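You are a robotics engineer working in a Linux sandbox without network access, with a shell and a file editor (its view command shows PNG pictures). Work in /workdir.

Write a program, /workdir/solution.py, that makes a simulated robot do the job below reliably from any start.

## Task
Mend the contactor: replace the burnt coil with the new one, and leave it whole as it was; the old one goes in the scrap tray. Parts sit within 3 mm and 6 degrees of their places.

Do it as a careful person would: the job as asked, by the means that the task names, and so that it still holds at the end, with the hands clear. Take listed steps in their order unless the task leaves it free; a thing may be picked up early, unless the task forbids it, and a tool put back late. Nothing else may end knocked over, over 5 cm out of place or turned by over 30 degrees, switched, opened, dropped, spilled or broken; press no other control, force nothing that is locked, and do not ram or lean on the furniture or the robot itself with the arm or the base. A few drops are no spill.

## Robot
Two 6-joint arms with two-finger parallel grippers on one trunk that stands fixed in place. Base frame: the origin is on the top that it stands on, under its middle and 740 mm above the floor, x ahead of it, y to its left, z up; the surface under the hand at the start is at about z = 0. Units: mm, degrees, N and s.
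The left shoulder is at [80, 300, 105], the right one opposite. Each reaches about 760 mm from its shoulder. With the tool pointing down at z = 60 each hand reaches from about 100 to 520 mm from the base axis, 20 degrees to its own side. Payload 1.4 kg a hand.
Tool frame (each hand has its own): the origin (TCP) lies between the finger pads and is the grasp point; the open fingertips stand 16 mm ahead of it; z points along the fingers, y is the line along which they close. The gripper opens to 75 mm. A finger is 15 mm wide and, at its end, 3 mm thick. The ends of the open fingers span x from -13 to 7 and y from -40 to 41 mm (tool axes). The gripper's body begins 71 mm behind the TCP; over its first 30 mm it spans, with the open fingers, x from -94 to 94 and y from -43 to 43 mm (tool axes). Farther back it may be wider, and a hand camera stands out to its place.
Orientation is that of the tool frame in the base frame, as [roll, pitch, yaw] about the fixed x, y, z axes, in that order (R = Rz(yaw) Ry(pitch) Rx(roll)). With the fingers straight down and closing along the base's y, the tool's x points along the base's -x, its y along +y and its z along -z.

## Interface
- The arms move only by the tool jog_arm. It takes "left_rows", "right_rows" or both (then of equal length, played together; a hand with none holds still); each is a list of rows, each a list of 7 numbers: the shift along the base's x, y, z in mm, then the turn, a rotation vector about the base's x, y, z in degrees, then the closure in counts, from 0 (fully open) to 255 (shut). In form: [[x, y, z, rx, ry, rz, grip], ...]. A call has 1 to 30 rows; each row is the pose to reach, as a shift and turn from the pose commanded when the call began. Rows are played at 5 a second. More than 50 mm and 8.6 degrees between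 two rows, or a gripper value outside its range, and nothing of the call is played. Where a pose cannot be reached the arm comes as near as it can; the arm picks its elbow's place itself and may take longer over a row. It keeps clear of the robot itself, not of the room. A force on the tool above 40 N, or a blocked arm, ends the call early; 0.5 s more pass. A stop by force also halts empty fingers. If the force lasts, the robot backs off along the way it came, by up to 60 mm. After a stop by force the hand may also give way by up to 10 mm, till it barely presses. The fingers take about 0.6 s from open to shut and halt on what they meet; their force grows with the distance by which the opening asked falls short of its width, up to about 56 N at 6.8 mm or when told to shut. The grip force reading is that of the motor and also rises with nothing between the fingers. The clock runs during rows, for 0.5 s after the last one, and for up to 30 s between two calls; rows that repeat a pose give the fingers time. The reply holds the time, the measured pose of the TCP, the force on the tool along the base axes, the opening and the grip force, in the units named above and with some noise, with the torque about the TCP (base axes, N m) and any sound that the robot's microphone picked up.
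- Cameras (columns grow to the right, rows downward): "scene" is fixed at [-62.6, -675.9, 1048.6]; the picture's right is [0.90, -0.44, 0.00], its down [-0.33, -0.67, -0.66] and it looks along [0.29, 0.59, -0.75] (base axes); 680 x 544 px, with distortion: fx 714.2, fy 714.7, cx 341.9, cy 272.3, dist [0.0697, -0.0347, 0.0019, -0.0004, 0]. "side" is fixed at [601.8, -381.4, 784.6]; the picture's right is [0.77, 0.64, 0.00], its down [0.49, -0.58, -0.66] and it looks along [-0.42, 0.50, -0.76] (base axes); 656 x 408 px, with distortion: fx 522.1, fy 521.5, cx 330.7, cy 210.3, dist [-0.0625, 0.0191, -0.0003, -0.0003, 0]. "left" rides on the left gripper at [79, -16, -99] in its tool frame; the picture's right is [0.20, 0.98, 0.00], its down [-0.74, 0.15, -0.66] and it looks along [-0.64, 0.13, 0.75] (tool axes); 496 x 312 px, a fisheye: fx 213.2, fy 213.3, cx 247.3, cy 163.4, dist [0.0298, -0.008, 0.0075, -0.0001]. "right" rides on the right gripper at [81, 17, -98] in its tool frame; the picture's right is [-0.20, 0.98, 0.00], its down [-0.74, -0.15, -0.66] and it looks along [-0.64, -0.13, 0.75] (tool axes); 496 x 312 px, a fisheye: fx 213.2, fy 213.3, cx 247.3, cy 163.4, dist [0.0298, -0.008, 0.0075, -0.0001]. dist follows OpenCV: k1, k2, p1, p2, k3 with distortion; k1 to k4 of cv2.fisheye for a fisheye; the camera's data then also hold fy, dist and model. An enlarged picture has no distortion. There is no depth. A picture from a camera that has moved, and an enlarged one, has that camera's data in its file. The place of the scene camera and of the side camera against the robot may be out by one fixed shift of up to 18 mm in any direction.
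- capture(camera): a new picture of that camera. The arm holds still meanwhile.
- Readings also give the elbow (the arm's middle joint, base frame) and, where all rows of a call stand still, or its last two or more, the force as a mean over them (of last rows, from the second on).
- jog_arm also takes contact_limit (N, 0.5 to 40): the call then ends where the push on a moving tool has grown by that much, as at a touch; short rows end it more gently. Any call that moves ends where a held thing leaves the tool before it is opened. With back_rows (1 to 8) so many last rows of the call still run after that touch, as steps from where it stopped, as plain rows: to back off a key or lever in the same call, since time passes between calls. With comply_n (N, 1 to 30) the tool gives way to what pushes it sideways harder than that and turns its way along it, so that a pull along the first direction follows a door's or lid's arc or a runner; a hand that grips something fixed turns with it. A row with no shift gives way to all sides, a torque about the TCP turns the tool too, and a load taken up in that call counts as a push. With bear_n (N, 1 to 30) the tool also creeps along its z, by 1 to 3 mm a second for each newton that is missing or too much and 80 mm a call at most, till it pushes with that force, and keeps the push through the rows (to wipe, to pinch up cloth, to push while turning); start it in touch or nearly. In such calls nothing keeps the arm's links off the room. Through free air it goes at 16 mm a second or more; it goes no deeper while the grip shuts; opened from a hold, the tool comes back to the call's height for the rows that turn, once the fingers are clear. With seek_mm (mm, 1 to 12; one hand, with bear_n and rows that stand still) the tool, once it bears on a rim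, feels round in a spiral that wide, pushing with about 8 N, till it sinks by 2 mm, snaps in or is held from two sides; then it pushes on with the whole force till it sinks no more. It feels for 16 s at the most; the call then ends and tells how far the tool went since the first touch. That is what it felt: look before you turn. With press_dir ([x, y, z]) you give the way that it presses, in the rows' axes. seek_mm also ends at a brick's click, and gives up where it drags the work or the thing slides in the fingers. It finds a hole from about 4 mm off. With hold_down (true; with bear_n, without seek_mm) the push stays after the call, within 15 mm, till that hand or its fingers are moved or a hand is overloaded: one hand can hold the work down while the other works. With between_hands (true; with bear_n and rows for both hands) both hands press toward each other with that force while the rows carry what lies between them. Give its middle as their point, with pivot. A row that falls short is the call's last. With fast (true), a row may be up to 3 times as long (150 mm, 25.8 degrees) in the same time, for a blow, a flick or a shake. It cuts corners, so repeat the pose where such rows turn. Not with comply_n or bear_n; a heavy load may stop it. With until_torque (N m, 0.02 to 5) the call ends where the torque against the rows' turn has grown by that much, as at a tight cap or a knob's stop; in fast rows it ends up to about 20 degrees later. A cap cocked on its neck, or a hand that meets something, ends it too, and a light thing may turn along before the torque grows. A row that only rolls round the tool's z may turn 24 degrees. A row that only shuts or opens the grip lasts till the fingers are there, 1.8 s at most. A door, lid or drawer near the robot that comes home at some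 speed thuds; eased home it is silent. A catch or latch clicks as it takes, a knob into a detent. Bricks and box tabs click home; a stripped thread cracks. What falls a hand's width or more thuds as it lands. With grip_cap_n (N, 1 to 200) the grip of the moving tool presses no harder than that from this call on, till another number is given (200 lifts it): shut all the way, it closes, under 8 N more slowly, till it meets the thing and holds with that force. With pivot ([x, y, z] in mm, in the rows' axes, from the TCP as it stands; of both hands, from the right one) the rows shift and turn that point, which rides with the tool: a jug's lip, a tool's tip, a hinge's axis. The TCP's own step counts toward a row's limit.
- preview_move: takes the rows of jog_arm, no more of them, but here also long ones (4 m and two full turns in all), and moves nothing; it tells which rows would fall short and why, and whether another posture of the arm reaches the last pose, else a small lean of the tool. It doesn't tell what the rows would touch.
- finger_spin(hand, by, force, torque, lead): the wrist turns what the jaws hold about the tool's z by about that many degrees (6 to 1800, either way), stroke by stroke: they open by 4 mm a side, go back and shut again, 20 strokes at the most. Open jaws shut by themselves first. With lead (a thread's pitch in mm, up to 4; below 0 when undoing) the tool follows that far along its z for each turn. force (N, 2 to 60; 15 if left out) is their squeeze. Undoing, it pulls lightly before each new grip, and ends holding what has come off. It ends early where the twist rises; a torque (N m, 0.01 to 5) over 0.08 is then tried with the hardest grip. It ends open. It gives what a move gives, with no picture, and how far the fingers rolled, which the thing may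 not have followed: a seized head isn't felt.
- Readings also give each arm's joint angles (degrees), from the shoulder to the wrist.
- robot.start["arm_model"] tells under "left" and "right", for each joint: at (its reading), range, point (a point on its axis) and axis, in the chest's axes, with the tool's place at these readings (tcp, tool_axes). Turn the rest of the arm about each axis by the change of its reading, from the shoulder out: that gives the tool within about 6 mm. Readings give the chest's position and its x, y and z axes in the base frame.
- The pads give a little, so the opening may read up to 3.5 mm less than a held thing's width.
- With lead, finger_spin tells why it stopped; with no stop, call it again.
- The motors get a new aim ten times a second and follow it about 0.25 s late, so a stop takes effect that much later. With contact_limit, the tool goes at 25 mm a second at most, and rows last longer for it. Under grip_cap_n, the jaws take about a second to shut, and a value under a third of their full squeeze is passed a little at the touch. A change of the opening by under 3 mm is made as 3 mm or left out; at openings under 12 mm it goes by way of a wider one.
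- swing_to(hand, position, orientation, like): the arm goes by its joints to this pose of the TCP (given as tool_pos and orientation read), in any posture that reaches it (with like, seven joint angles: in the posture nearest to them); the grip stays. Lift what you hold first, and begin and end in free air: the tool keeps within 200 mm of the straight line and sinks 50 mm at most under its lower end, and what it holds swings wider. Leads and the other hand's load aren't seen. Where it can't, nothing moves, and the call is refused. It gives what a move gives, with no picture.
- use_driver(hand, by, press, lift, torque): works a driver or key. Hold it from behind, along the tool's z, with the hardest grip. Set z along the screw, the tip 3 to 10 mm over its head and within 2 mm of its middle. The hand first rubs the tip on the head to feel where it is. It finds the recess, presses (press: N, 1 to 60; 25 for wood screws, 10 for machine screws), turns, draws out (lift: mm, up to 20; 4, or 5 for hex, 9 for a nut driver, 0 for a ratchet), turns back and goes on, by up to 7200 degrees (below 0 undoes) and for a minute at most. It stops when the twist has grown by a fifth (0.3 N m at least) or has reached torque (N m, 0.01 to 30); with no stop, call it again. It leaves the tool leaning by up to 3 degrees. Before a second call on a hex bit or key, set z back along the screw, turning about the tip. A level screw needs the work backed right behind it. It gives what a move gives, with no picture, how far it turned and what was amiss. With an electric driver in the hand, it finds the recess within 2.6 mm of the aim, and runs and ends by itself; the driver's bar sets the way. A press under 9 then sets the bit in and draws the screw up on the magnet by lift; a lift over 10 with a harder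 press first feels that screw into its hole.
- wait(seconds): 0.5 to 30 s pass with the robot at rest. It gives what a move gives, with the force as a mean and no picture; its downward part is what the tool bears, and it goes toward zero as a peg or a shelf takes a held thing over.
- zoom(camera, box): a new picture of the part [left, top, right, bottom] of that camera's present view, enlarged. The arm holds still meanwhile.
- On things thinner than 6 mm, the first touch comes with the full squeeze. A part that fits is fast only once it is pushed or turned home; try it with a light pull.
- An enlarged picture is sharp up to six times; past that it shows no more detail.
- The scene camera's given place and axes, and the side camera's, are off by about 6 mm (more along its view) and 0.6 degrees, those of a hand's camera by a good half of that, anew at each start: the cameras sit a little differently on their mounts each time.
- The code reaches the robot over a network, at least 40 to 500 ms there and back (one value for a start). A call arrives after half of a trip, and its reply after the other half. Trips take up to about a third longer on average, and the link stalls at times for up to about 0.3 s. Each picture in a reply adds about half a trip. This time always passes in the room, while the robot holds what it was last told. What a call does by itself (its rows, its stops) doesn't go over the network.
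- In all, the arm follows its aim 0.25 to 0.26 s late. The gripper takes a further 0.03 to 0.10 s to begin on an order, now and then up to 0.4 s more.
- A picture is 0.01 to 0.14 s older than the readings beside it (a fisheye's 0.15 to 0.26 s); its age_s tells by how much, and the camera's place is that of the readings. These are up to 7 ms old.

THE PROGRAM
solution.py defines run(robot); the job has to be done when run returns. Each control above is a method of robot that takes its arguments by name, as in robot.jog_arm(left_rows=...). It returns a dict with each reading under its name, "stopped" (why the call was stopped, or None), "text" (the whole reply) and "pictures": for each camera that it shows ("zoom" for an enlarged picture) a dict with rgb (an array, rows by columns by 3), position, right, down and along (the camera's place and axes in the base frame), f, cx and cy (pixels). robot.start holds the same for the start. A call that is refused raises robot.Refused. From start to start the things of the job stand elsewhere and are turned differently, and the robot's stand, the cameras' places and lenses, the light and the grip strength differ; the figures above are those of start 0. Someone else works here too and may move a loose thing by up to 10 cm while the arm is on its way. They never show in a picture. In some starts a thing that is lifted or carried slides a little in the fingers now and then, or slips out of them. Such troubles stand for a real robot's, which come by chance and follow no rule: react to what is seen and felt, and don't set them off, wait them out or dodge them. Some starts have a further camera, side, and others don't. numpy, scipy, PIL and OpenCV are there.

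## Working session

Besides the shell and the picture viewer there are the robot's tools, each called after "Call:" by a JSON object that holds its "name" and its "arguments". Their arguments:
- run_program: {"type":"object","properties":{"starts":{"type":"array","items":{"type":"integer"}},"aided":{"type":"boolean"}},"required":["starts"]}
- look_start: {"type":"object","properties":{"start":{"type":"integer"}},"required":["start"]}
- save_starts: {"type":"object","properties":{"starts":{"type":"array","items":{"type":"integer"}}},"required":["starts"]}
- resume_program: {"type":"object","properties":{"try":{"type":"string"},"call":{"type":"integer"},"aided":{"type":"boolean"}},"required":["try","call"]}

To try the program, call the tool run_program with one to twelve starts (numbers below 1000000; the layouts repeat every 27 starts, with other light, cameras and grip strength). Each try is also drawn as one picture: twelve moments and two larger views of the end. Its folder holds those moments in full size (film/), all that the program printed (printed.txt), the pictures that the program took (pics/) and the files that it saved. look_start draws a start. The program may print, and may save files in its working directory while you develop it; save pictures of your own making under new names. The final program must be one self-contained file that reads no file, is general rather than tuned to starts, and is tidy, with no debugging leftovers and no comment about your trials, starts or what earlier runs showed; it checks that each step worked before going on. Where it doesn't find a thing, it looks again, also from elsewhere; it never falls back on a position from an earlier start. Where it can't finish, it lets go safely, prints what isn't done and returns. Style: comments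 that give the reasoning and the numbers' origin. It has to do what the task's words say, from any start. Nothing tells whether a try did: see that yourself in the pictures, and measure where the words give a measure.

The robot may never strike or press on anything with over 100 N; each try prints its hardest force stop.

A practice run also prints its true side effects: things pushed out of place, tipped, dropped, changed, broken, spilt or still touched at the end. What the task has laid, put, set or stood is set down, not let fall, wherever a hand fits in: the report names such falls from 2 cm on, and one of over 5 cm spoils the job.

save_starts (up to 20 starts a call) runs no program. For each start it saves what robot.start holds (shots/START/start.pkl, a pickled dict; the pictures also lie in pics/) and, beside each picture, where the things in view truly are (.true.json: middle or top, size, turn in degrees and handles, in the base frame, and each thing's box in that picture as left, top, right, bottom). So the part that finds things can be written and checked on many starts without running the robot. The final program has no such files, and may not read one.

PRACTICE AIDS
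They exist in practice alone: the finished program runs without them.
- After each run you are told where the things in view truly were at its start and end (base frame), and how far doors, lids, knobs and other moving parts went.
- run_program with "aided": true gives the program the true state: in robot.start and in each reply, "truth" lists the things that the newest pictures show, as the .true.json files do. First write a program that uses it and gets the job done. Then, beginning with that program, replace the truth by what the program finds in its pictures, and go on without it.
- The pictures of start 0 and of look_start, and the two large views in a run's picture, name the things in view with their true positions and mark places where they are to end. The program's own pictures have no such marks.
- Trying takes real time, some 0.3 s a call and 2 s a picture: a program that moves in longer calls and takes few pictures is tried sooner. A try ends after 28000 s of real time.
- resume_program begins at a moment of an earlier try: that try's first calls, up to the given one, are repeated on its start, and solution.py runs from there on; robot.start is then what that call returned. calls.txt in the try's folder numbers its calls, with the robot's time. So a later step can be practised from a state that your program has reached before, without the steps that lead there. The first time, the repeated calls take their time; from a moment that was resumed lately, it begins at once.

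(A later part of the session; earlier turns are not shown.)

```bash
cd /workdir && cat src/h_job.py
```

```text
# ----------------------------------------------------------------------------------------------
# The job.
# ----------------------------------------------------------------------------------------------

# Lookouts of the left hand (mirrored for the right): position, pitch, yaw. The first three are over 5 cm
# above the contactor and short of the leaflet, wherever those stand. At the last a hand waits, swung aside.
LOOKOUTS = [((220, 300, 165), 0, -25), ((230, 150, 190), 8, -10), ((220, 190, 185), 8, -60),
            ((340, 300, 200), 15, -55), ((210, 360, 165), 0, 35), ((120, 440, 165), 0, 70)]
NARROW = 12  # mm; opened no more than this, the fingers hide least


def gap_between(shape, A, B):
    """How far the corners of a shape at A are from those at B: sideways at its foot, and in height."""
    foot = np.array([(x, y, 0) for x in (shape.low[0], shape.high[0]) for y in (shape.low[1], shape.high[1])])
    gap = apply(A, foot) - apply(B, foot)
    return np.linalg.norm(gap[:, :2], axis=1).max(), gap[:, 2].mean()


class Job:
    def __init__(self, robot):
        self.robot = robot
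        self.hands = [Hand(robot, "left", 1), Hand(robot, "right", -1)]
        self.bench = Bench()
        self.planner = Planner(self.bench, self.hands)
        self.busy = None  # the hand that is away from where it waits
        self.way_up = None  # while that hand is down among things: the height from which it came
        self.fast = False  # whether the cover has been pressed home
        self.shaken = False  # whether the parts in the contactor may have been knocked since they were last seen
        self.failures = 0  # troubles since a part was last put somewhere

    @property
    def load(self):
        return self.busy and self.busy.load

    # -- getting about

    def lookout(self, hand, k):
        (x, y, z), pitch, yaw = LOOKOUTS[k]
        return hand.within_limits(hand.arm.joints(aimed((x, hand.side * y, z), pitch, hand.side * yaw)), 3)

    def travel(self, hand, q):
        """Takes a hand to a posture in free air. Only one hand is out over the work at a time."""
        if self.busy is not hand:
            self.withdraw()
        self.busy = hand
        if np.abs(q - hand.q).max() > 1:
            hand.follow(self.planner.route(hand, q), 32)

    def withdraw(self):
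        if self.busy:
            self.travel(self.busy, self.lookout(self.busy, -1))
        self.busy = None

    def back_out(self, hand):
        if self.way_up is not None:
            hand.rise(self.way_up)
        self.way_up = None

    def get_clear(self, hand):
        """A part can slide down in the fingers, so the hand rises till the part is seen to hang in free air."""
        for extra in (4, 10, 16, 22):  # a loaded arm can stay a centimetre under its command
            lack = self.planner.lacking(hand)
            if not lack:
                return
            hand.rise(hand.tool[2, 3] + lack + extra)
            self.look(hand)
        raise Trouble(f"the {hand.load.name} does not get clear")

    def carry(self, hand, q):
        """Takes the load to a posture. Before the way narrows it is looked at; returns False if it has slid."""
        path, hold = self.planner.route(hand, q), hand.hold
        roomy = np.flatnonzero(np.linalg.norm((hand.tool_at(path) - hand.tool_at(q))[:, :3, 3], axis=1) > 70)
        if len(roomy) > 4:
            hand.follow(path[:roomy[-1] + 1], 14)
            path = path[roomy[-1] + 1:]
            self.look(hand)
            corners = hand.load.shape.hull
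            if np.linalg.norm(apply(hold, corners) - apply(hand.hold, corners), axis=1).max() > 6:
                return False
        hand.follow(path, 14)
        return True

    # -- looking

    def look(self, hand, thing=None, freedom=STANDING, needed=FAIR):
        """One close view: corrects the hand by the base, and measures its load and this thing anew.

        Returns whether the thing is where it should be; if not, it is no longer known.
        """
        bench, load = self.bench, hand.load
        with_base = (thing is None and load is None) or size((hand.tool[:3, 3] - bench.base.middle)[:2]) < 70
        points = [apply(bench.base.T, BASE.hull)] if with_base else []
        points += [apply(thing.T, thing.shape.hull)] if thing else []
        points += [apply(hand.tool @ hand.hold, load.shape.hull)] if load else []
        view = hand.zoom(np.vstack(points))
        if load:
            self.check_load(hand, view)
        if with_base and not self.take_bearings(hand, view) and thing is None:
            return False
        if thing:
            fit = bench.measure(hand, view, thing, thing.T, freedom)
            if fit.count < 60 and fit.quality <= FAIR:
                return thing.known  # it is hidden from here, which tells nothing
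            thing.known = fit.quality > needed
            if not thing.known:
                return False
            hand.believe(fit)
            thing.T = fit.place
        return True

    def take_bearings(self, hand, view):
        """Corrects the hand by the base. Returns whether that was found.

        It is bolted down, so if it does not show at its place, the hand is farther off than it knew.
        Then all that was learned about its errors is doubted again, and a wider view is searched.
        """
        base, learned = self.bench.base, (hand.error, hand.doubt)
        fit = self.bench.measure(hand, view, base, base.T, FIXED)
        if fit.quality <= GOOD:
            hand.doubt = hand.doubt + np.diag(ERROR_SPREAD ** 2.0)
            view = hand.zoom(box_about(base.middle, 170, 60))
            hand.believe(self.bench.measure(hand, view, base, base.T, FIXED))
            fit = self.bench.measure(hand, view, base, base.T, FIXED)  # now with the right edges hidden
            if fit.quality <= SURE:
                hand.error, hand.doubt = learned
                return False
        hand.believe(fit)
        return True

    def check_load(self, hand, view):
        """Measures how the part sits in the fingers. It can slide along the pads and turn between them."""
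        part, best = hand.load, None
        scene = hand.in_front()[:1] + [(shape, inv(hand.camera) @ T) for shape, T in self.bench.scene()]
        for slide, spread in [(0, (1.5, 0.7, 1.5, 1.5, 2, 1.5))] + [(mm, (6, 1, 6, 3, 10, 3)) for mm in (0, 10, 20)]:
            guess = inv(hand.camera) @ raised(hand.tool @ hand.hold, -slide)
            fit = Fit(view, part.shape, guess, spread, scene, inv(hand.hold) @ shift(*PAD))
            if not slide and fit.count < 60 and fit.quality <= GOOD:
                return  # it is hidden from the camera, which tells nothing
            on_pads = part.bulk[0].distance(apply(inv(hand.mount @ fit.T), [PAD]))[0] < 8
            if on_pads and fit.quality > GOOD and fit.beats(best):
                best = fit
                if fit.quality > SURE:
                    break
        if best is None:
            raise Trouble(f"the {part.name} is not seen in the fingers")
        hand.hold = hand.mount @ best.T

    def prepare(self):
        """Lifts the hands from where they start, finds each camera's place on its hand and swings them aside."""
        for hand in (hand for hand in self.hands if hand.mount is hand.listed_mount):
            way = line(hand.read, hand.arm.forward(self.lookout(hand, 0)))
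            hand.follow(hand.within_limits(hand.arm.joints(way)), 32)
            for k in (0, 4, 5):
                self.travel(hand, self.lookout(hand, k))
                if hand.find_mount():
                    break
            hand.open(NARROW)
            self.withdraw()

    def survey(self):
        """Finds the contactor and the leaflet, and charts the bare mat."""
        bench = self.bench
        fits = sorted(filter(None, map(self.find_contactor, self.hands)), key=lambda found: -found[1].quality)
        if not fits:
            raise Trouble("the contactor was not found")
        gap = between(fits[0][1].place, fits[-1][1].place)
        if size(gap[:3]) > 120 or size(gap[3:]) > 20:  # more than the hands' errors can make
            fits, gap = fits[:1], np.zeros(6)
        # Each hand errs in its own way. The room's frame is laid halfway, and both hands are tied to it.
        middle = moved(fits[0][1].place, gap / 2)
        bench.base.put_at(shift(*middle[:2, 3], 0) @ spin(0, 0, heading(middle)))
        for hand, fit in fits:
            hand.believe(fit)
            hand.anchor(bench.base.T @ spin(0, 0, -heading(fit.place)) @ shift(*-fit.place[:2, 3], 0))
        for part in (bench.old, bench.spring, bench.carrier, bench.cover):
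            part.put_at(bench.seat(part))
        bench.sights.clear()
        self.look_round((0, 1))
        # The robot's own mast stands where the readings put it, which is a little off in the room's frame.
        offsets = [hand.tool_at(q) - hand.arm.forward(q) for hand in self.hands for q in [self.lookout(hand, 1)]]
        bench.stand.T = shift(*np.mean(offsets, axis=0)[:2, 3], 0)
        bench.place_leaflet()

    def find_contactor(self, hand):
        """Its fault label, 18 x 80 mm of yellow, gives it away; so do the leaflet's drawings, till they are fitted."""
        bench, whole = self.bench, Thing("contactor", WHOLE)
        for k in range(3):
            self.travel(hand, self.lookout(hand, k))
            bench.glance(hand)
            labels = [patch.mean(0) for patch in bench.yellow_patches(8) if 15 < len(patch) < 250]
            for label in sorted(labels, key=size)[:4]:
                fit = bench.recognise(hand, whole, label, 80, bench.lies(whole, label))
                if fit:
                    return hand, fit
        return None

    def go_and_see(self, hand, k):
        """Takes a hand to a lookout, unless something stands there, and corrects it by the base."""
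        q = self.lookout(hand, k)
        if min(self.planner.body_room(hand, q[None])[0],
               self.planner.room(apply(hand.tool_at(q), finger_points(NARROW))).min()) < 15:
            return False
        self.travel(hand, q)
        if hand.width > NARROW + 5:
            hand.open(NARROW)
        if hand.faces(self.bench.base.middle):
            self.look(hand)
        return True

    def look_round(self, lookouts):
        """Adds the sights from these lookouts to the chart, and returns its odd patches."""
        for hand, k in product(self.hands, lookouts):
            if self.go_and_see(hand, k):
                self.bench.glance(hand)
        return self.bench.chart()

    def pick_out(self, hand, thing, centre, reach, thorough=True):
        """Whether the hand, as it stands, finds the thing near this point."""
        lists = self.bench.lies(thing, centre)
        lists = lists if thorough else [next(lists)]
        fit = hand.faces(centre) and self.bench.recognise(hand, thing, centre, reach, lists)
        if fit:
            hand.believe(fit)
            # The shapes look the same after a half turn, so the heading that is nearer to the old one is kept.
            flip = thing.T is not None and thing.shape is not SPRING and abs(heading(inv(fit.place) @ thing.T)) > 90
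            thing.put_at(fit.place @ spin(0, 0, 180 * flip))
        return bool(fit)

    def seek(self, thing, centre, reach, views, thorough=True):
        """Looks for the thing near a point from so many of the lookouts that see it best."""
        def hindrance(choice):
            """How far off and how slanting the sight is; being hidden counts as a metre more."""
            hand, k = choice
            room = inv(hand.tool_at(self.lookout(hand, k)) @ hand.mount)
            X = apply(room, box_about(centre, 25, 30))
            depth = np.maximum(X[:, 2], 1)
            scene = [(finger_shape(NARROW), inv(hand.mount))] + [(shape, room @ T) for shape, T in self.bench.scene()]
            hidden = ~hand.lens.shows(X) | (trace(scene, X / depth[:, None])[0] < depth - 40)
            return np.mean((X ** 2).sum(1) / depth + 1000 * hidden)
        for hand, k in sorted(product(self.hands, range(len(LOOKOUTS) - 1)), key=hindrance):
            if views and self.go_and_see(hand, k):
                if self.pick_out(hand, thing, centre, reach, thorough):
                    return True
                views -= 1
        return False

    def find(self, thing):
        """Looks for a thing where it was last, then wherever the chart has an odd patch, from ever more lookouts."""
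        bench = self.bench
        if thing.T is not None:
            centre = thing.middle * (1, 1, 0)
            if self.busy and self.pick_out(self.busy, thing, centre, 75) or self.seek(thing, centre, 110, views=1):
                return
            bench.sights.clear()
        for lookouts, views in (((), 1) if bench.sights else ((0, 1), 1)), ((2, 3, 4), 2):
            centres = self.look_round(lookouts)
            if thing.T is not None:
                centres += [other.middle * (1, 1, 0) for other in (bench.base, bench.tray) if other.known]
            centres.sort(key=lambda centre: size(centre - (bench.base if thing.T is None else thing).middle))
            # What has not been handled yet stands upright; the rest may have fallen over.
            modes = (False,) if thing.T is None else (False, True)
            if any(self.seek(thing, centre, 55, views, thorough) for thorough in modes for centre in centres):
                bench.chart()
                return
        bench.sights.clear()
        raise Trouble(f"the {thing.name} was not found")

    # -- taking and putting

    def is_in(self, part, place):
        """Whether the part, as last seen, is in this place."""
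        bench = self.bench
        if not part.known or place == "tray" and bench.tray.T is None:
            return False
        if place == "seat":
            gap = between(part.like(bench.seat(part), part.T), part.T)
            return size(gap[:2]) < 2.6 and abs(gap[2]) < 1.6 and size(gap[3:]) < 4.5  # 3 mm and 6 degrees are asked
        if place == "tray":
            x, y, _ = apply(inv(bench.tray.T), part.middle)
            return abs(x) < 50 and abs(y) < 35 and part.heights.min() < TRAY_FLOOR + 5
        return part.heights.min() < 7 and bench.base.distance(apply(part.T, part.skin)).min() > 0

    def steer(self, hand, part, now, goal, tolerance):
        """Looks and corrects till now() is within tolerance of goal(); both are poses of this part.

        The joints stick and slip by some tenths of a millimetre, so this is a matter of trying till it fits.
        """
        for attempt in range(12):
            if not self.look(hand, None if hand.load else part, SEATED):
                raise Trouble("the work is not seen")
            sideways, height = gap_between(part.shape, now(), goal())
            if sideways < tolerance * (1 + attempt / 8) and -1 - attempt / 8 < height < 1 + tolerance:
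                return
            hand.nudge(goal() @ inv(now()) @ hand.tool, now()[:3, 3])
        raise Trouble("the hand does not settle")

    def take(self, part, place):
        """Grips the part and lifts it into free air. Returns early where it has been moved meanwhile."""
        hand, grasp, width, column = self.planner.taking(part, place)
        planned, freedom = part.T, STANDING if self.is_in(part, "table") else SEATED
        self.shaken |= freedom is SEATED and not self.is_in(part, "seat")
        self.travel(hand, hand.joints_for(raised(planned @ grasp, column.empty)))
        hand.open(column.opening)

        def target():
            """The grasp keeps the planned heading, which matters where the part is round."""
            return part.like(part.T, planned)
        if not self.look(hand, part, freedom):
            return
        if part is self.bench.cover:
            part.T = part.T @ self.bench.cover_turn(hand, part.T)
        if gap_between(part.shape, planned, target())[0] > 8:
            return
        hand.straight(raised(target() @ grasp, column.empty))
        self.way_up = hand.tool[2, 3]
        if size(hand.straight(raised(target() @ grasp, 2))[:3]) > 10:
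            raise Trouble(f"the fingers met something beside the {part.name}")
        self.steer(hand, part, lambda: hand.tool @ inv(grasp), target, 1.3)
        hand.shut(part.force)
        if abs(hand.width - width) > 4:
            raise Trouble(f"the fingers did not close on the {part.name}")
        hand.load, hand.hold, start = part, inv(hand.tool) @ part.T, hand.tool
        part.put_at(None, known=False)
        self.way_up, self.fast = start[2, 3] + column.loaded, False
        hand.straight(raised(start, 7), pace=4, free=False)
        for force in range(6, 36, 3):  # a tight part needs up to 25 N; the arm stops itself at 40
            if hand.tool[2, 3] > start[2, 3] + 3.5:
                break
            if hand.bear(force * UP) or force == 33:
                raise Trouble(f"the {part.name} does not come free")
        hand.straight(raised(start, column.loaded), pace=6, free=False)
        self.way_up = None
        self.look(hand)

    def put(self, hand, place):
        """Takes the load to this place, or to a stop on the way, and leaves it there, unless the place has changed."""
        part, bench = hand.load, self.bench
        self.get_clear(hand)
        place, goal, column = self.planner.leaving(hand, place)
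        if not self.carry(hand, hand.joints_for(raised(goal, column.loaded) @ inv(hand.hold))):
            return
        if place == "tray":
            planned = bench.tray.T
            if not (self.look(hand, bench.tray) or self.pick_out(hand, bench.tray, planned[:3, 3], 110)):
                bench.strike_out(planned[:3, 3], 190)  # someone may have moved it by 100 mm
                return
            if gap_between(TRAY, planned, bench.tray.T)[0] > 12:
                return
            goal = bench.tray.T @ inv(planned) @ goal
        elif place == "table":
            self.look(hand)
            if not bench.still_bare(hand, apply(goal, part.shape.middle), part.radius + 10):
                bench.strike_out(apply(goal, part.shape.middle), part.radius)
                return
        self.way_up = (raised(goal, column.loaded) @ inv(hand.hold))[2, 3]
        if place != "seat":
            self.set_down(hand, goal)
        elif not self.insert(hand, goal, column.loaded):
            return
        self.release(hand, column.opening, column.empty)
        self.look(hand, part, SEATED, SURE if part is bench.spring else FAIR)
        self.failures = 0
        if place != "table":
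            self.planner.mishaps.clear()

    def release(self, hand, opening, rise):
        hand.load.put_at(hand.tool @ hand.hold, known=False)
        self.way_up = hand.tool[2, 3] + rise
        hand.open(opening)
        self.back_out(hand)

    def set_down(self, hand, goal):
        """Away from the contactor the table's height is known to about 5 mm, so the last stretch goes by touch."""
        hand.straight(raised(goal, 8) @ inv(hand.hold))
        if not hand.lower(25) or (hand.tool @ hand.hold)[2, 3] > goal[2, 3] + 12:
            self.bench.strike_out(goal[:3, 3], hand.load.radius)
            raise Trouble(f"the {hand.load.name} does not get down to the table")

    def insert(self, hand, seat, top):
        """Lines the part up just over its guides and lets it down. Returns False if what is under it is amiss."""
        part, bench = hand.load, self.bench

        def now():
            return hand.tool @ hand.hold

        def height():
            return now()[2, 3] - seat[2, 3]
        self.steer(hand, part, now, lambda: raised(part.like(seat, now()), min(height(), top)), 3)
        under = bench.parts[bench.parts.index(part) - 1]
        if self.shaken and under is not bench.old:
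            self.shaken = False
            if not (self.look(hand, under, SEATED) and self.is_in(under, "seat")):
                self.way_up = None
                return False
        if part is bench.spring:
            self.tip_in(hand, seat)
            return True
        for attempt in range(4):
            # Each new attempt aims 1 mm aside, in case the pictures mislead.
            goal = shift(*min(attempt, 1) * apply(spin(0, 0, 120 * attempt), (1, 0, 0))) @ seat
            self.steer(hand, part, now, lambda: raised(part.like(goal, now()), part.entry + 2.5), 0.7)
            if hand.lower(height() - part.entry + 3.5):
                hand.feel_round()
            if 8 < height() < part.entry - 1.5:
                hand.straight(raised(part.like(seat, now()), 3) @ inv(hand.hold), pace=5, free=False)
            hand.lower(height() + 3)
            self.look(hand)
            if part is bench.cover and height() < 8:
                self.press(hand)
                return True
            if height() < 3:
                return True
        self.shaken = True
        raise Trouble(f"the {part.name} stops short of its seat")

    def tip_in(self, hand, seat):
        """The spring has under a millimetre of play in the coil's ring, and neither is chamfered.

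        So it is tilted by 9 degrees, which puts its far edge 4.5 mm under its near one. That edge is dipped in
        2.5 mm short of its place and pushed with 3 N against the ring, which centres it. There it is righted.
        """
        part = hand.load
        across = level(hand.tool[:3, 1]) * (1 if hand.slack(hand.q) > 10 else -1)  # or the other way, for the wrist
        away = np.cross(across, UP)
        to_edge = part.shape.high[0] * away
        tilted = turned(part.like(seat, hand.tool @ hand.hold), seat[:3, 3] + to_edge, 9 * across)
        over = shift(*(part.entry + 1.5) * UP - 2.5 * away) @ tilted
        self.steer(hand, part, lambda: hand.tool @ hand.hold, lambda: over, 0.9)
        hand.lower(3, push=4)
        hand.bear(3 * away - UP)
        T = hand.tool @ hand.hold
        path = [turned(hand.tool, T[:3, 3] + to_edge, -tilt * across) for tilt in np.linspace(0, lean(T), 6)[1:]]
        hand.follow(hand.joints_for(np.array(path)) + hand.leads(3 * away - 3 * UP), pace=4, free=False)
        hand.relax()

    def press(self, hand):
        """Pushes till the cover snaps on, which takes 25 N at most."""
        for force in range(10, 35, 4):
            stop = hand.bear(-force * UP)
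            snapped = "snap" in hand.reply["text"]
            if stop or snapped:
                break
        hand.relax()
        if not snapped:
            # The microphone may have missed it. A pull of 4 N is too little to open it again.
            start = hand.tool[2, 3]
            hand.bear(4 * UP)
            hand.relax()
            if hand.tool[2, 3] > start + 2.5:
                raise Trouble("the cover has not snapped on")
        self.fast = True

    def unload(self):
        """The last resort with a load that can be brought nowhere: it is lowered onto whatever is under it."""
        if self.load:
            hand = self.busy
            for _ in range(25):
                if hand.straight(raised(hand.tool, -12), pace=5, free=False)[2] < -9:
                    break
            hand.relax()
            self.release(hand, hand.width + 13, 2 * hand.load.radius)

    def recover(self):
        """After a trouble: backs out the way the hand came, and finds out whether it still has its load."""
        hand, part = self.busy, self.load
        if hand is None:
            return
        hand.friction = FRICTION  # what was learned while something was in the way is wrong
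        hand.relax()
        if part and hand.width < NARROW:
            # It has fallen, so it is now somewhere under the fingertips.
            part.put_at(hand.tool @ hand.hold, known=False)
            part.T = raised(part.T, -min(part.heights.min(), part.heights.max() - hand.tool[2, 3] + 30))
            hand.open(NARROW)
            self.way_up, self.shaken = max(hand.tool[2, 3] + 20, self.way_up or 0, 120), True
        elif not part and hand.grip == 255:
            hand.open(max(hand.width, 30) + 13)
        self.back_out(hand)
        if self.failures > 4:
            self.unload()

    # -- the order of the work

    def remaining(self):
        """The steps still to do, as (part, place), in the leaflet's order."""
        bench = self.bench
        steps = [(bench.old, "tray")] + [(part, "seat") for part in bench.parts[1:]]
        while steps and self.is_in(*steps[0]) and (steps[0][0] is not bench.cover or self.fast):
            steps.pop(0)
        return steps

    def advance(self):
        """Does the one thing that the state of the bench calls for. Returns whether the job is done."""
        bench = self.bench
        if not bench.leaflet.known:
            self.prepare()
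            self.survey()
        lost = [thing for thing in [bench.tray, *bench.parts] if not thing.known and thing is not self.load]
        if lost:
            self.put(self.busy, "table") if self.load else self.find(lost[0])
            return False
        steps = self.remaining()
        if not steps:
            self.withdraw()
            return True
        # Whatever is on the contactor out of its turn goes to the table first, from the top down.
        top = max((part for part, _ in steps if part.known and not self.is_in(part, "table")),
                  key=lambda part: part.heights.max(), default=steps[0][0])
        part, place = steps[0] if top is steps[0][0] else (top, "table")
        if self.load:
            self.put(self.busy, place if self.load is part and self.failures < 2 else "table")
        else:
            self.take(part, place)
        return False

    def run(self):
        """Eight takes and eight puts do the job; the other rounds are for mishaps."""
        troubles, trouble = (Trouble, self.robot.Refused, np.linalg.LinAlgError), None
        for _ in range(80):
            try:
                if trouble:
                    self.recover()
                trouble = None
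                if self.advance():
                    print("The contactor is mended, and the burnt coil is in the scrap tray.")
                    return
            except troubles as error:
                trouble, self.failures = error, self.failures + 1
                self.planner.mishaps.append((self.busy or self.hands[0]).tool)
                if self.failures > 8:
                    break
        for step in (self.recover, self.unload, self.withdraw):
            try:
                step()
            except troubles as error:
                print(f"Could not clear the hands away: {error}")
        left = ", ".join(f"{part.name} into its {place}" for part, place in self.remaining())
        print(f"Giving up ({trouble or 'too many mishaps'}). Not done: {left or 'clearing the hands away'}.")


def run(robot):
    Job(robot).run()
```

```bash
cd /workdir && ls runs | tail -25 && cat rq.py && cat dev2.py
```

```text
032_start66
032_start68
033_start68
034_start14
034_start61
034_start62
034_start63
034_start64
034_start65
034_start67
034_start68
034_start69
034_start70
035_start100
035_start81
035_start82
035_start83
035_start84
035_start85
035_start86
035_start87
035_start88
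035_start93
035_start98
035_start99
"""python3 rq.py run shape calls... : cached replay; crops round the fitted shape"""
import sys;from dev2 import *
def fits(d):
    f=d+'/fits.pkl'
    if not os.path.exists(f):
        KEEP[0]=True;rb=Replay(d);j=Job(rb)
        try: j.run()
        except End: print('ended at',N[0],'of',len(rb.calls))
        pickle.dump(FITS,open(f,'wb'))
    return pickle.load(open(f,'rb'))
def crop(f,S=480,plain=False,m=1.35):
    v=f['view'];uv=v.pixels(apply(f['T'],f['shape'].hull));c=(uv.min(0)+uv.max(0))/2;r=max(np.ptp(uv,axis=0))/2*m
    sc=S/(2*r);im=cv2.warpAffine(v.rgb[:,:,::-1],np.array([[sc,0,S/2-sc*c[0]],[0,sc,S/2-sc*c[1]]]),(S,S),flags=cv2.INTER_CUBIC)
    if not plain:
        for u in Edges(v,f['shape'],f['T'],f['others']).uv: cv2.circle(im,tuple(np.rint((u-c)*sc+S/2).astype(int)),1,(0,255,0),-1)
    cv2.putText(im,f"{f['call']} {f['name']} {f['q']:.2f}",(4,16),0,.55,(0,0,255),2);return im
if __name__=='__main__':
    F=fits(sys.argv[1]);ims=[]
    for c in sys.argv[3:]:
        G=[f for f in F if f['call']==int(c.rstrip('p')) and f['name']==sys.argv[2]]
        if G: ims.append(crop(max(G,key=lambda f:f['q']),plain=c[-1]=='p',m=1.9 if sys.argv[2]=='SPRING' else 1.3))
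    mont(ims,'v/a.png',3)
import sys,pickle,time,os,glob;sys.path.insert(0,'/workdir')
import lib
from lib import *
from dv import draw,mont,load,plot
np.set_printoptions(precision=2,suppress=True,linewidth=220)
LIMIT=[1000,2000];LOG=[None];N=[0];CALLS=[];FITS=[];T0=[0]
def log(*a):
    if LOG[0]: print(f'[{N[0]}]',*a,file=LOG[0],flush=True)
NAMES={id(getattr(lib,n)):n for n in 'BASE COVER CARRIER NEW_COIL OLD_COIL SPRING TRAY WHOLE'.split()}
def lean_reply(r):
    r=dict(r);r['pictures']={k:{a:b for a,b in p.items() if a!='rgb'} for k,p in r.get('pictures',{}).items()};return r
class Spy:
    def __init__(s,rb):
        s.rb,s.start,s.Refused=rb,rb.start,rb.Refused;LOG[0]=open('log.txt','w');s.t0=time.time()
    def __getattr__(s,name):
        f=getattr(s.rb,name)
        def g(**k):
            if N[0]>LIMIT[0] or time.time()-s.t0>LIMIT[1]: raise End()
            try: r=f(**k)
            except s.Refused as e: log('!! REFUSED',name,e,str(k)[:300]);raise
            N[0]+=1;CALLS.append((name,k,lean_reply(r)));T0[0]=r.get('time',T0[0])
            extra=[l for l in r['text'].split('\n') if 'sound' in l or 'hear' in l]
            if r['stopped'] or extra: log(f'!! {name}',r['stopped'],extra)
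            return r
        return g
    def dump(s): pickle.dump((lean_reply(s.start),CALLS),open('calls.pkl','wb'))
class End(BaseException): pass
class Replay:
    class Refused(Exception): pass
    def __init__(s,d,until=10**9,out=None):
        s.start,s.calls=pickle.load(open(d+'/calls.pkl','rb'));s.until=until;N[0]=0;LOG[0]=out;FITS.clear()
        rd=lambda f:cv2.imread(f)[:,:,::-1].copy()
        for c,p in s.start['pictures'].items(): p['rgb']=rd(f'{d}/pics/000_{c}.png')
        s.files=[f for f in sorted(glob.glob(d+'/pics/*.png'),key=lambda f:int(os.path.basename(f).split('_')[0])) if '/000_' not in f];s.rd=rd
    def __getattr__(s,name):
        def g(**k):
            if N[0]>=min(len(s.calls),s.until) or s.calls[N[0]][0]!=name: raise End()
            r=lean_reply(s.calls[N[0]][2]);N[0]+=1
            for p in r['pictures'].values(): p['rgb']=s.rd(s.files.pop(0))
            return r
        return g
KEEP=[False]
_fit=Fit.__init__
def fit(self,view,shape,guess,spread,others=(),about=np.eye(4),wide=1):
    _fit(self,view,shape,guess,spread,others,about,wide)
    n=NAMES.get(id(shape),'fingers')
    log(f'    fit {n} q={self.quality:.2f} n={self.count} f={view.f:.0f} d={untwist(inv(guess)@self.T).round(1)}')
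    if KEEP[0]: FITS.append(dict(call=N[0],name=n,view=view,shape=shape,guess=guess,T=self.T,q=self.quality,spread=spread,about=about,wide=wide,others=others))
Fit.__init__=fit
def show(f,scale=1,guess=False):
    im=draw(f['view'],[(f['shape'],f['guess' if guess else 'T'])],scale,f['others'])
    cv2.putText(im,f"{f['call']} {f['name']} {f['q']:.2f}",(4,16),0,.55,(0,0,255),2);return im
def chartpic(b,name=None):
    im=np.zeros(b.bare.shape+(3,),np.uint8);im[b.bare]=(180,120,60)
    for t in b.standing():
        m=t.distance(CELLS+(0,0,max(2,t.T[2,3]+1)))<0
        im[m]=im[m]//2+np.array((0,0,120) if t.name=='something' else (0,120,0),np.uint8)
    im=cv2.resize(im[::-1,::-1],None,fx=2,fy=2,interpolation=cv2.INTER_NEAREST)
    if name: cv2.imwrite(name,im)
    return im
def wrap(cls,name,after=None):
    f=getattr(cls,name)
    def g(self,*a,**k):
        d=' '.join(getattr(x,'name',x) if hasattr(x,'name') or isinstance(x,str) else '' for x in a)
        if not after: log(f'> {name} {d} t={T0[0]}')
        try: r=f(self,*a,**k)
        except Trouble as e:
            if not getattr(e,'seen',0): e.seen=1;log(f'!! TROUBLE in {name}: {e}')
            raise
        if after: log(after(self,r,*a,**k))
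        return r
    setattr(cls,name,g)
for n in 'take put find insert set_down press recover survey steer unload pick_out tip_in'.split(): wrap(Job,n)
def _st(h,r,goal,pace=0,free=0): return f'  straight {h.name[0]} to {goal[:3,3].round(1)} short {r.round(1)} F {h.force} w {h.width}'
wrap(Hand,'straight',_st);wrap(Hand,'nudge',lambda h,r,g,p:f'  nudge z {g[2,3]:.1f} short {between(h.tool,g).round(1)} F {h.force} fr {h.friction[:,1:3].ravel().round(1)}')
wrap(Hand,'lower',lambda h,r,most,push=0:f'  lower {most:.1f} held={r} z {(h.tool@h.hold)[2,3]:.1f} F {h.force}')
wrap(Hand,'bear',lambda h,r,f:f'  bear {f.round(1)} z {h.tool[2,3]:.1f} lean {lean(h.tool@h.hold):.1f} F {h.force} M {h.reply[h.name+"_ft_torque"]}')
wrap(Hand,'feel_round',lambda h,r:f'  feel z {(h.tool@h.hold)[2,3]:.1f}')
wrap(Hand,'shut',lambda h,r,f:f'  shut w {h.width}')
wrap(Planner,'taking',lambda p,r,part,place:f'  taking {r[0].name} q={r[0].joints_for(part.T@r[1]).round()} grasp={untwist(r[1]@spin(0,180,0)).round()} w={r[2]} {tuple(map(int,r[3]))}')
wrap(Planner,'leaving',lambda p,r,h,place:f'  leaving {r[0]} {untwist(r[1]).round()} q={h.joints_for(r[1]@inv(h.hold)).round()} hold={untwist(inv(h.hold)@spin(0,180,0)).round(1)}')
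wrap(Planner,'route',lambda p,r,h,q:f'  route {h.name} n={len(r)} top={h.tool_at(r)[:,2,3].max():.0f}')
_is=Job.is_in
def is_in(self,part,place):
    r=_is(self,part,place)
    if place=='seat' and part.known and N[0]!=getattr(part,'ln',0) and not setattr(part,'ln',N[0]) and size(part.T[:2,3]-self.bench.base.T[:2,3])<20: log(f'  in seat {part.name} {r}',untwist(inv(part.like(self.bench.seat(part),part.T))@part.T).round(1))
    return r
Job.is_in=is_in
_gb=lib.gap_between
def gb(*a):
    r=_gb(*a);log(f'    gap {r[0]:.2f} {r[1]:.2f}');return r
lib.gap_between=gb
wrap(Hand,'rise',lambda h,r,z:f'  rise to {z:.1f} got {h.tool[2,3]:.1f} slack {h.slack(h.q):.1f}')
wrap(Planner,'lacking',lambda p,r,h:f'  lacking {r}')
wrap(Job,'carry',lambda j,r,h,q:f'  carry {r}')
```

```bash
cd /workdir && cat src/c_vision.py
```

```text
# ----------------------------------------------------------------------------------------------
# Vision: a shape's edges are projected into a picture and drawn to the edges found there.
# ----------------------------------------------------------------------------------------------

class View:
    """A picture without distortion; T is the camera's pose, as well as it is known."""

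    def __init__(self, picture, scale=1.0):
        self.rgb = cv2.resize(picture["rgb"], None, fx=scale, fy=scale, interpolation=cv2.INTER_AREA)
        self.f = scale * picture["f"]
        self.centre = (np.array([picture["cx"], picture["cy"]]) + 0.5) * scale - 0.5
        axes = np.array([picture["right"], picture["down"], picture["along"]]).T
        self.T = pose(Rotation.from_matrix(axes).as_matrix(), picture["position"])
        self.smooth = cv2.GaussianBlur(self.rgb.astype(np.float32), (0, 0), 0.7)

    def pixels(self, X):
        return X[..., :2] / np.maximum(X[..., 2:], 1e-3) * self.f + self.centre

    def rays(self, uv):
        return np.c_[(uv - self.centre) / self.f, np.ones(len(uv))]

    def inside(self, uv, border=3):
        return ((uv > border) & (uv < np.array(self.rgb.shape[1::-1]) - 1 - border)).all(-1)

    def on_level(self, uv, z):
        """Where these pixels' rays cross the height z."""
        rays = self.rays(np.asarray(uv, float)) @ self.T[:3, :3].T
        return self.T[:3, 3] + rays * ((z - self.T[2, 3]) / np.minimum(rays[:, 2:], -1e-3))


class WideView(View):
    """A hand camera's whole picture, through its fisheye lens."""

    def __init__(self, picture):
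        super().__init__(picture)
        self.dist = picture["dist"]

    def pixels(self, X):
        r = np.linalg.norm(X[..., :2], axis=-1, keepdims=True) + 1e-9
        angle = np.minimum(np.arctan2(r, X[..., 2:]), 1.5)
        return X[..., :2] / r * self.radius(angle) + self.centre

    def radius(self, angle):
        return self.f * angle * np.polyval([*self.dist[::-1], 1], angle ** 2)

    def rays(self, uv):
        angles, r = np.linspace(0, 1.5, 100), np.linalg.norm(uv - self.centre, axis=1)[:, None] + 1e-9
        return np.c_[(uv - self.centre) / r * np.tan(np.interp(r, self.radius(angles), angles)), np.ones(len(uv))]

    def shows(self, X):
        """The lens's round picture ends about 65 degrees from its axis, and is poor beyond 60."""
        return self.inside(self.pixels(X)) & (X[..., 2] > 0.5 * np.linalg.norm(X, axis=-1))

    def box_for(self, X):
        """The box to enlarge so that these points show, as far as they lie within the lens's angle.

        An enlargement is the undistorted square round the box's corners, which towards the lens's rim is
        much wider than the box. So the box's sides are moved till its corners span just the points.
        """
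        def sides(span):
            (left, top), (right, bottom), (x, y) = *span, span.mean(0)
            uv = self.pixels(np.array([(left, y, 1), (x, top, 1), (right, y, 1), (x, bottom, 1)]))
            return uv[range(4), [0, 1, 0, 1]].reshape(2, 2)
        flat = X[:, :2] / np.maximum(X[:, 2:], 1e-3)
        flat /= np.maximum(np.linalg.norm(flat, axis=1)[:, None] / np.tan(np.radians(60)), 1)
        wanted = sides(np.array([flat.min(0), flat.max(0)])) + [[-5], [5]]
        box, limit = wanted.copy(), np.array(self.rgb.shape[1::-1])
        for _ in range(20):
            corners = self.rays(np.array([(u, v) for u in box[:, 0] for v in box[:, 1]]))[:, :2]
            box += 0.4 * (wanted - sides(np.array([corners.min(0), corners.max(0)])))
            low = np.clip(np.minimum(box[0], box.mean(0) - 12), 0, limit - 24)
            box = np.array([low, np.clip(box[1], low + 24, limit)])
        return [int(round(v)) for v in box.ravel()]


def trace(scene, rays):
    """Depth, colour, normal and index of what each ray meets; scene lists (shape, pose in the camera)."""
    depth, normal = np.full(len(rays), np.inf), np.zeros((len(rays), 3))
    colour, which = np.tile(np.array(MAT, float), (len(rays), 1)), np.full(len(rays), -1)
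    for k, (shape, T) in enumerate(scene):
        corners = apply(T, shape.hull)
        near = np.arange(len(rays))
        if corners[:, 2].min() > 1:
            flat = corners[:, :2] / corners[:, 2:]
            near = np.flatnonzero(((rays[:, :2] >= flat.min(0)) & (rays[:, :2] <= flat.max(0))).all(1))
        if len(near) and corners[:, 2].max() > 1:
            d, c, n = shape.cast(inv(T)[:3, 3], rays[near] @ T[:3, :3])
            first = d < depth[near]
            i = near[first]
            depth[i], colour[i], normal[i], which[i] = d[first], c[first], n[first] @ T[:3, :3].T, k
    return depth, colour, normal, which


def hue(colour):
    """Colour without its brightness; the added 30 keeps the grain of dark pixels out of it."""
    return (colour + 10) / (colour.sum(-1, keepdims=True) + 30)


class Edges:
    """The edge points of a shape that a view should show, with the colours due on their two sides."""

    def __init__(self, view, shape, T, others=()):
        scene = [(shape, T), *others]
        X, along = shape.outline(T)
        uv = view.pixels(X)
        tangent = view.pixels(X + 0.01 * along) - uv
        length = np.linalg.norm(tangent, axis=1)
        # An edge that points at the camera has no direction in the picture.
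        i = np.flatnonzero((X[:, 2] > 20) & view.inside(uv) & (length > 0.002 * view.f / np.abs(X[:, 2])))
        i = i[trace(scene, view.rays(uv[i]))[0] > X[i, 2] - 0.35]
        normal = np.c_[-tangent[i, 1], tangent[i, 0]] / length[i, None]
        a, b = (trace(scene, view.rays(uv[i] + s * 0.8 * normal)) for s in (-1, 1))
        # It shows only where colour, facing or depth differ across it.
        real = ((np.abs(a[1] - b[1]).max(1) > 1) | (np.linalg.norm(a[2] - b[2], axis=1) > 0.9)
                | (np.abs(np.minimum(a[0], 1e4) - np.minimum(b[0], 1e4)) > 5))
        self.view, self.X, self.uv, self.normal = view, X[i][real], uv[i][real], normal[real]
        before, after = a[1][real], b[1][real]
        # Shading changes brightness up to about twofold, so only a larger step has a sure sign.
        ratio = np.log(after.sum(1) / before.sum(1))
        self.brighter = np.sign(ratio) * (np.abs(ratio) > 0.75)
        step = hue(after) - hue(before)
        self.tint = step * (np.linalg.norm(step, axis=1) > 0.07)[:, None]
        self.sure = (self.brighter != 0) | self.tint.any(1)

    def __len__(self):
        return len(self.X)

    def candidates(self, reach, count):
        """Offsets (pixels, along the normal) and weights of the best edges within reach of each point."""
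        s = np.arange(-reach - 2, reach + 3.0)
        tangent = np.c_[self.normal[:, 1], -self.normal[:, 0]]
        strip = 0
        for k in (-1.5, 0, 1.5):
            at = (self.uv[:, None] + s[:, None] * self.normal[:, None] + k * tangent[:, None]).astype(np.float32)
            strip = strip + cv2.remap(self.view.smooth, at[..., 0], at[..., 1], cv2.INTER_LINEAR,
                                      borderMode=cv2.BORDER_REPLICATE) / 3
        slope = (strip[:, 2:] - strip[:, :-2]) / 2
        right = slope.sum(2) * self.brighter[:, None] >= 0
        right &= np.einsum("nsk,nk->ns", hue(strip[:, 2:]) - hue(strip[:, :-2]), self.tint) >= 0
        r = np.linalg.norm(slope, axis=2)
        a, b, c = r[:, :-2], r[:, 1:-1], r[:, 2:]
        # 2.5 grey levels a pixel is above the grain; from 6 on, more contrast adds little weight.
        strength = np.where((b >= a) & (b > c) & (b > 2.5) & right[:, 1:-1], b, 0)
        pick = np.arange(len(r))[:, None], np.argsort(-strength, axis=1)[:, :count]
        strength = strength[pick]
        fine = 0.5 * (a - c)[pick] / np.minimum((a - 2 * b + c)[pick], -1e-6) * (strength > 0)
        return pick[1] - reach + fine, strength / (strength + 6)

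    def jacobian(self, T):
        """Pixels along each normal for a small twist of the frame T."""
        X, n = self.X, self.normal
        g = self.view.f * np.c_[n / X[:, 2:], -(n * X[:, :2]).sum(1) / X[:, 2] ** 2]
        return np.c_[g @ T[:3, :3], np.radians(np.cross(X - T[:3, 3], g)) @ T[:3, :3]]


class Fit:
    """The pose T of a shape in a camera's frame, from a guess and the spread of its error.

    The spread is six standard deviations (or a 6 x 6 root of the covariance) for the shift and turn
    of the frame `about`, which is given in the shape's own frame. quality is the share of the edges
    that were found where the result puts them, and closeness their mean match.
    """

    def __init__(self, view, shape, guess, spread, others=(), about=np.eye(4), wide=1):
        root = np.diag(spread) if np.ndim(spread) == 1 else np.asarray(spread)
        frame0 = frame = guess @ about
        self.T, self.closeness, self.information = guess, 0.0, np.zeros((6, 6))
        for reach in [None] * wide + [8, 4]:
            edges = Edges(view, shape, frame @ inv(about), others)
            if len(edges) < 12:
                self.quality, self.count = 0.0, 0
                return
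            plain = edges.jacobian(frame)
            self.J, self.prior = plain @ root, np.linalg.solve(root, untwist(inv(frame0) @ frame))
            # Neighbouring points share their errors, so they count as 120 independent ones at most.
            self.share = min(1, 120 / len(edges))
            if reach is None:
                u = self.search(edges)
            else:
                self.offsets, self.weights = edges.candidates(reach, 3)
                u, _, weight, found = self.refine(np.zeros(6), reach / 3, 0.9)
                # A few points fit something by chance, so ten more count as not found. Edges with a sure sign
                # tell most, so the share among all edges counts only as much as ten of those.
                hit, self.count, self.closeness = found > 0.15, len(edges), found.mean()
                self.quality = (hit[edges.sure].sum() + 10 * hit.sum() / (self.count + 10)) / (edges.sure.sum() + 10)
                self.information = plain.T @ (plain * weight[:, None])
            frame = frame @ twist(root @ u)
            self.T = frame @ inv(about)

    @property
    def merit(self):
        """To choose between fits: one that hides most of the shape behind something has little to get wrong."""
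        return self.quality * self.count / (self.count + 100)

    def beats(self, likelier):
        """Whether this fit is so clearly the better one that it replaces that of a likelier pose."""
        return likelier is None or self.merit > likelier.merit + 0.06

    def refine(self, u, first, last):
        """Least squares with soft matches, whose width in pixels shrinks from first to last."""
        for width in np.geomspace(first, last, 8):
            match = self.weights * np.exp(-0.5 * ((self.offsets - (self.J @ u)[:, None]) / width) ** 2)
            total = match.sum(1)
            weight = total / (total + 0.1) * self.share / width ** 2
            aim = (match * self.offsets).sum(1) / (total + 1e-9)
            u = np.linalg.solve(self.J.T @ (self.J * weight[:, None]) + np.eye(6),
                                self.J.T @ (weight * aim) - self.prior)
        found = match.max(1)
        return u, found.sum() * self.share - 0.5 * ((u + self.prior) ** 2).sum(), weight, found

    def search(self, edges):
        """Scores many poses within the spread and refines the best, so that a near edge cannot trap the fit."""
        reach = int(np.clip(2.5 * np.linalg.norm(self.J, axis=1).max(), 6, 60))
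        self.offsets, self.weights = edges.candidates(reach, 8)
        random = np.random.default_rng(0)
        trials = 1.2 * random.normal(size=(3000, 6))
        trials[0] = 0
        width, some = max(1.5, reach / 10), random.permutation(len(edges))[:300]
        grid = np.arange(-reach - 1, reach + 2)
        nearness = np.exp(-0.5 * ((grid - self.offsets[some, :, None]) / width) ** 2)
        table = (self.weights[some, :, None] * nearness).max(1)
        table[:, [0, -1]] = 0
        at = np.clip(np.rint(trials @ self.J[some].T).astype(int) + reach + 1, 0, len(grid) - 1)
        best = np.argsort(-table[np.arange(len(some)), at].sum(1))[:20]
        return max((self.refine(trials[k], width, 1.2) for k in best), key=lambda r: r[1])[0]
```

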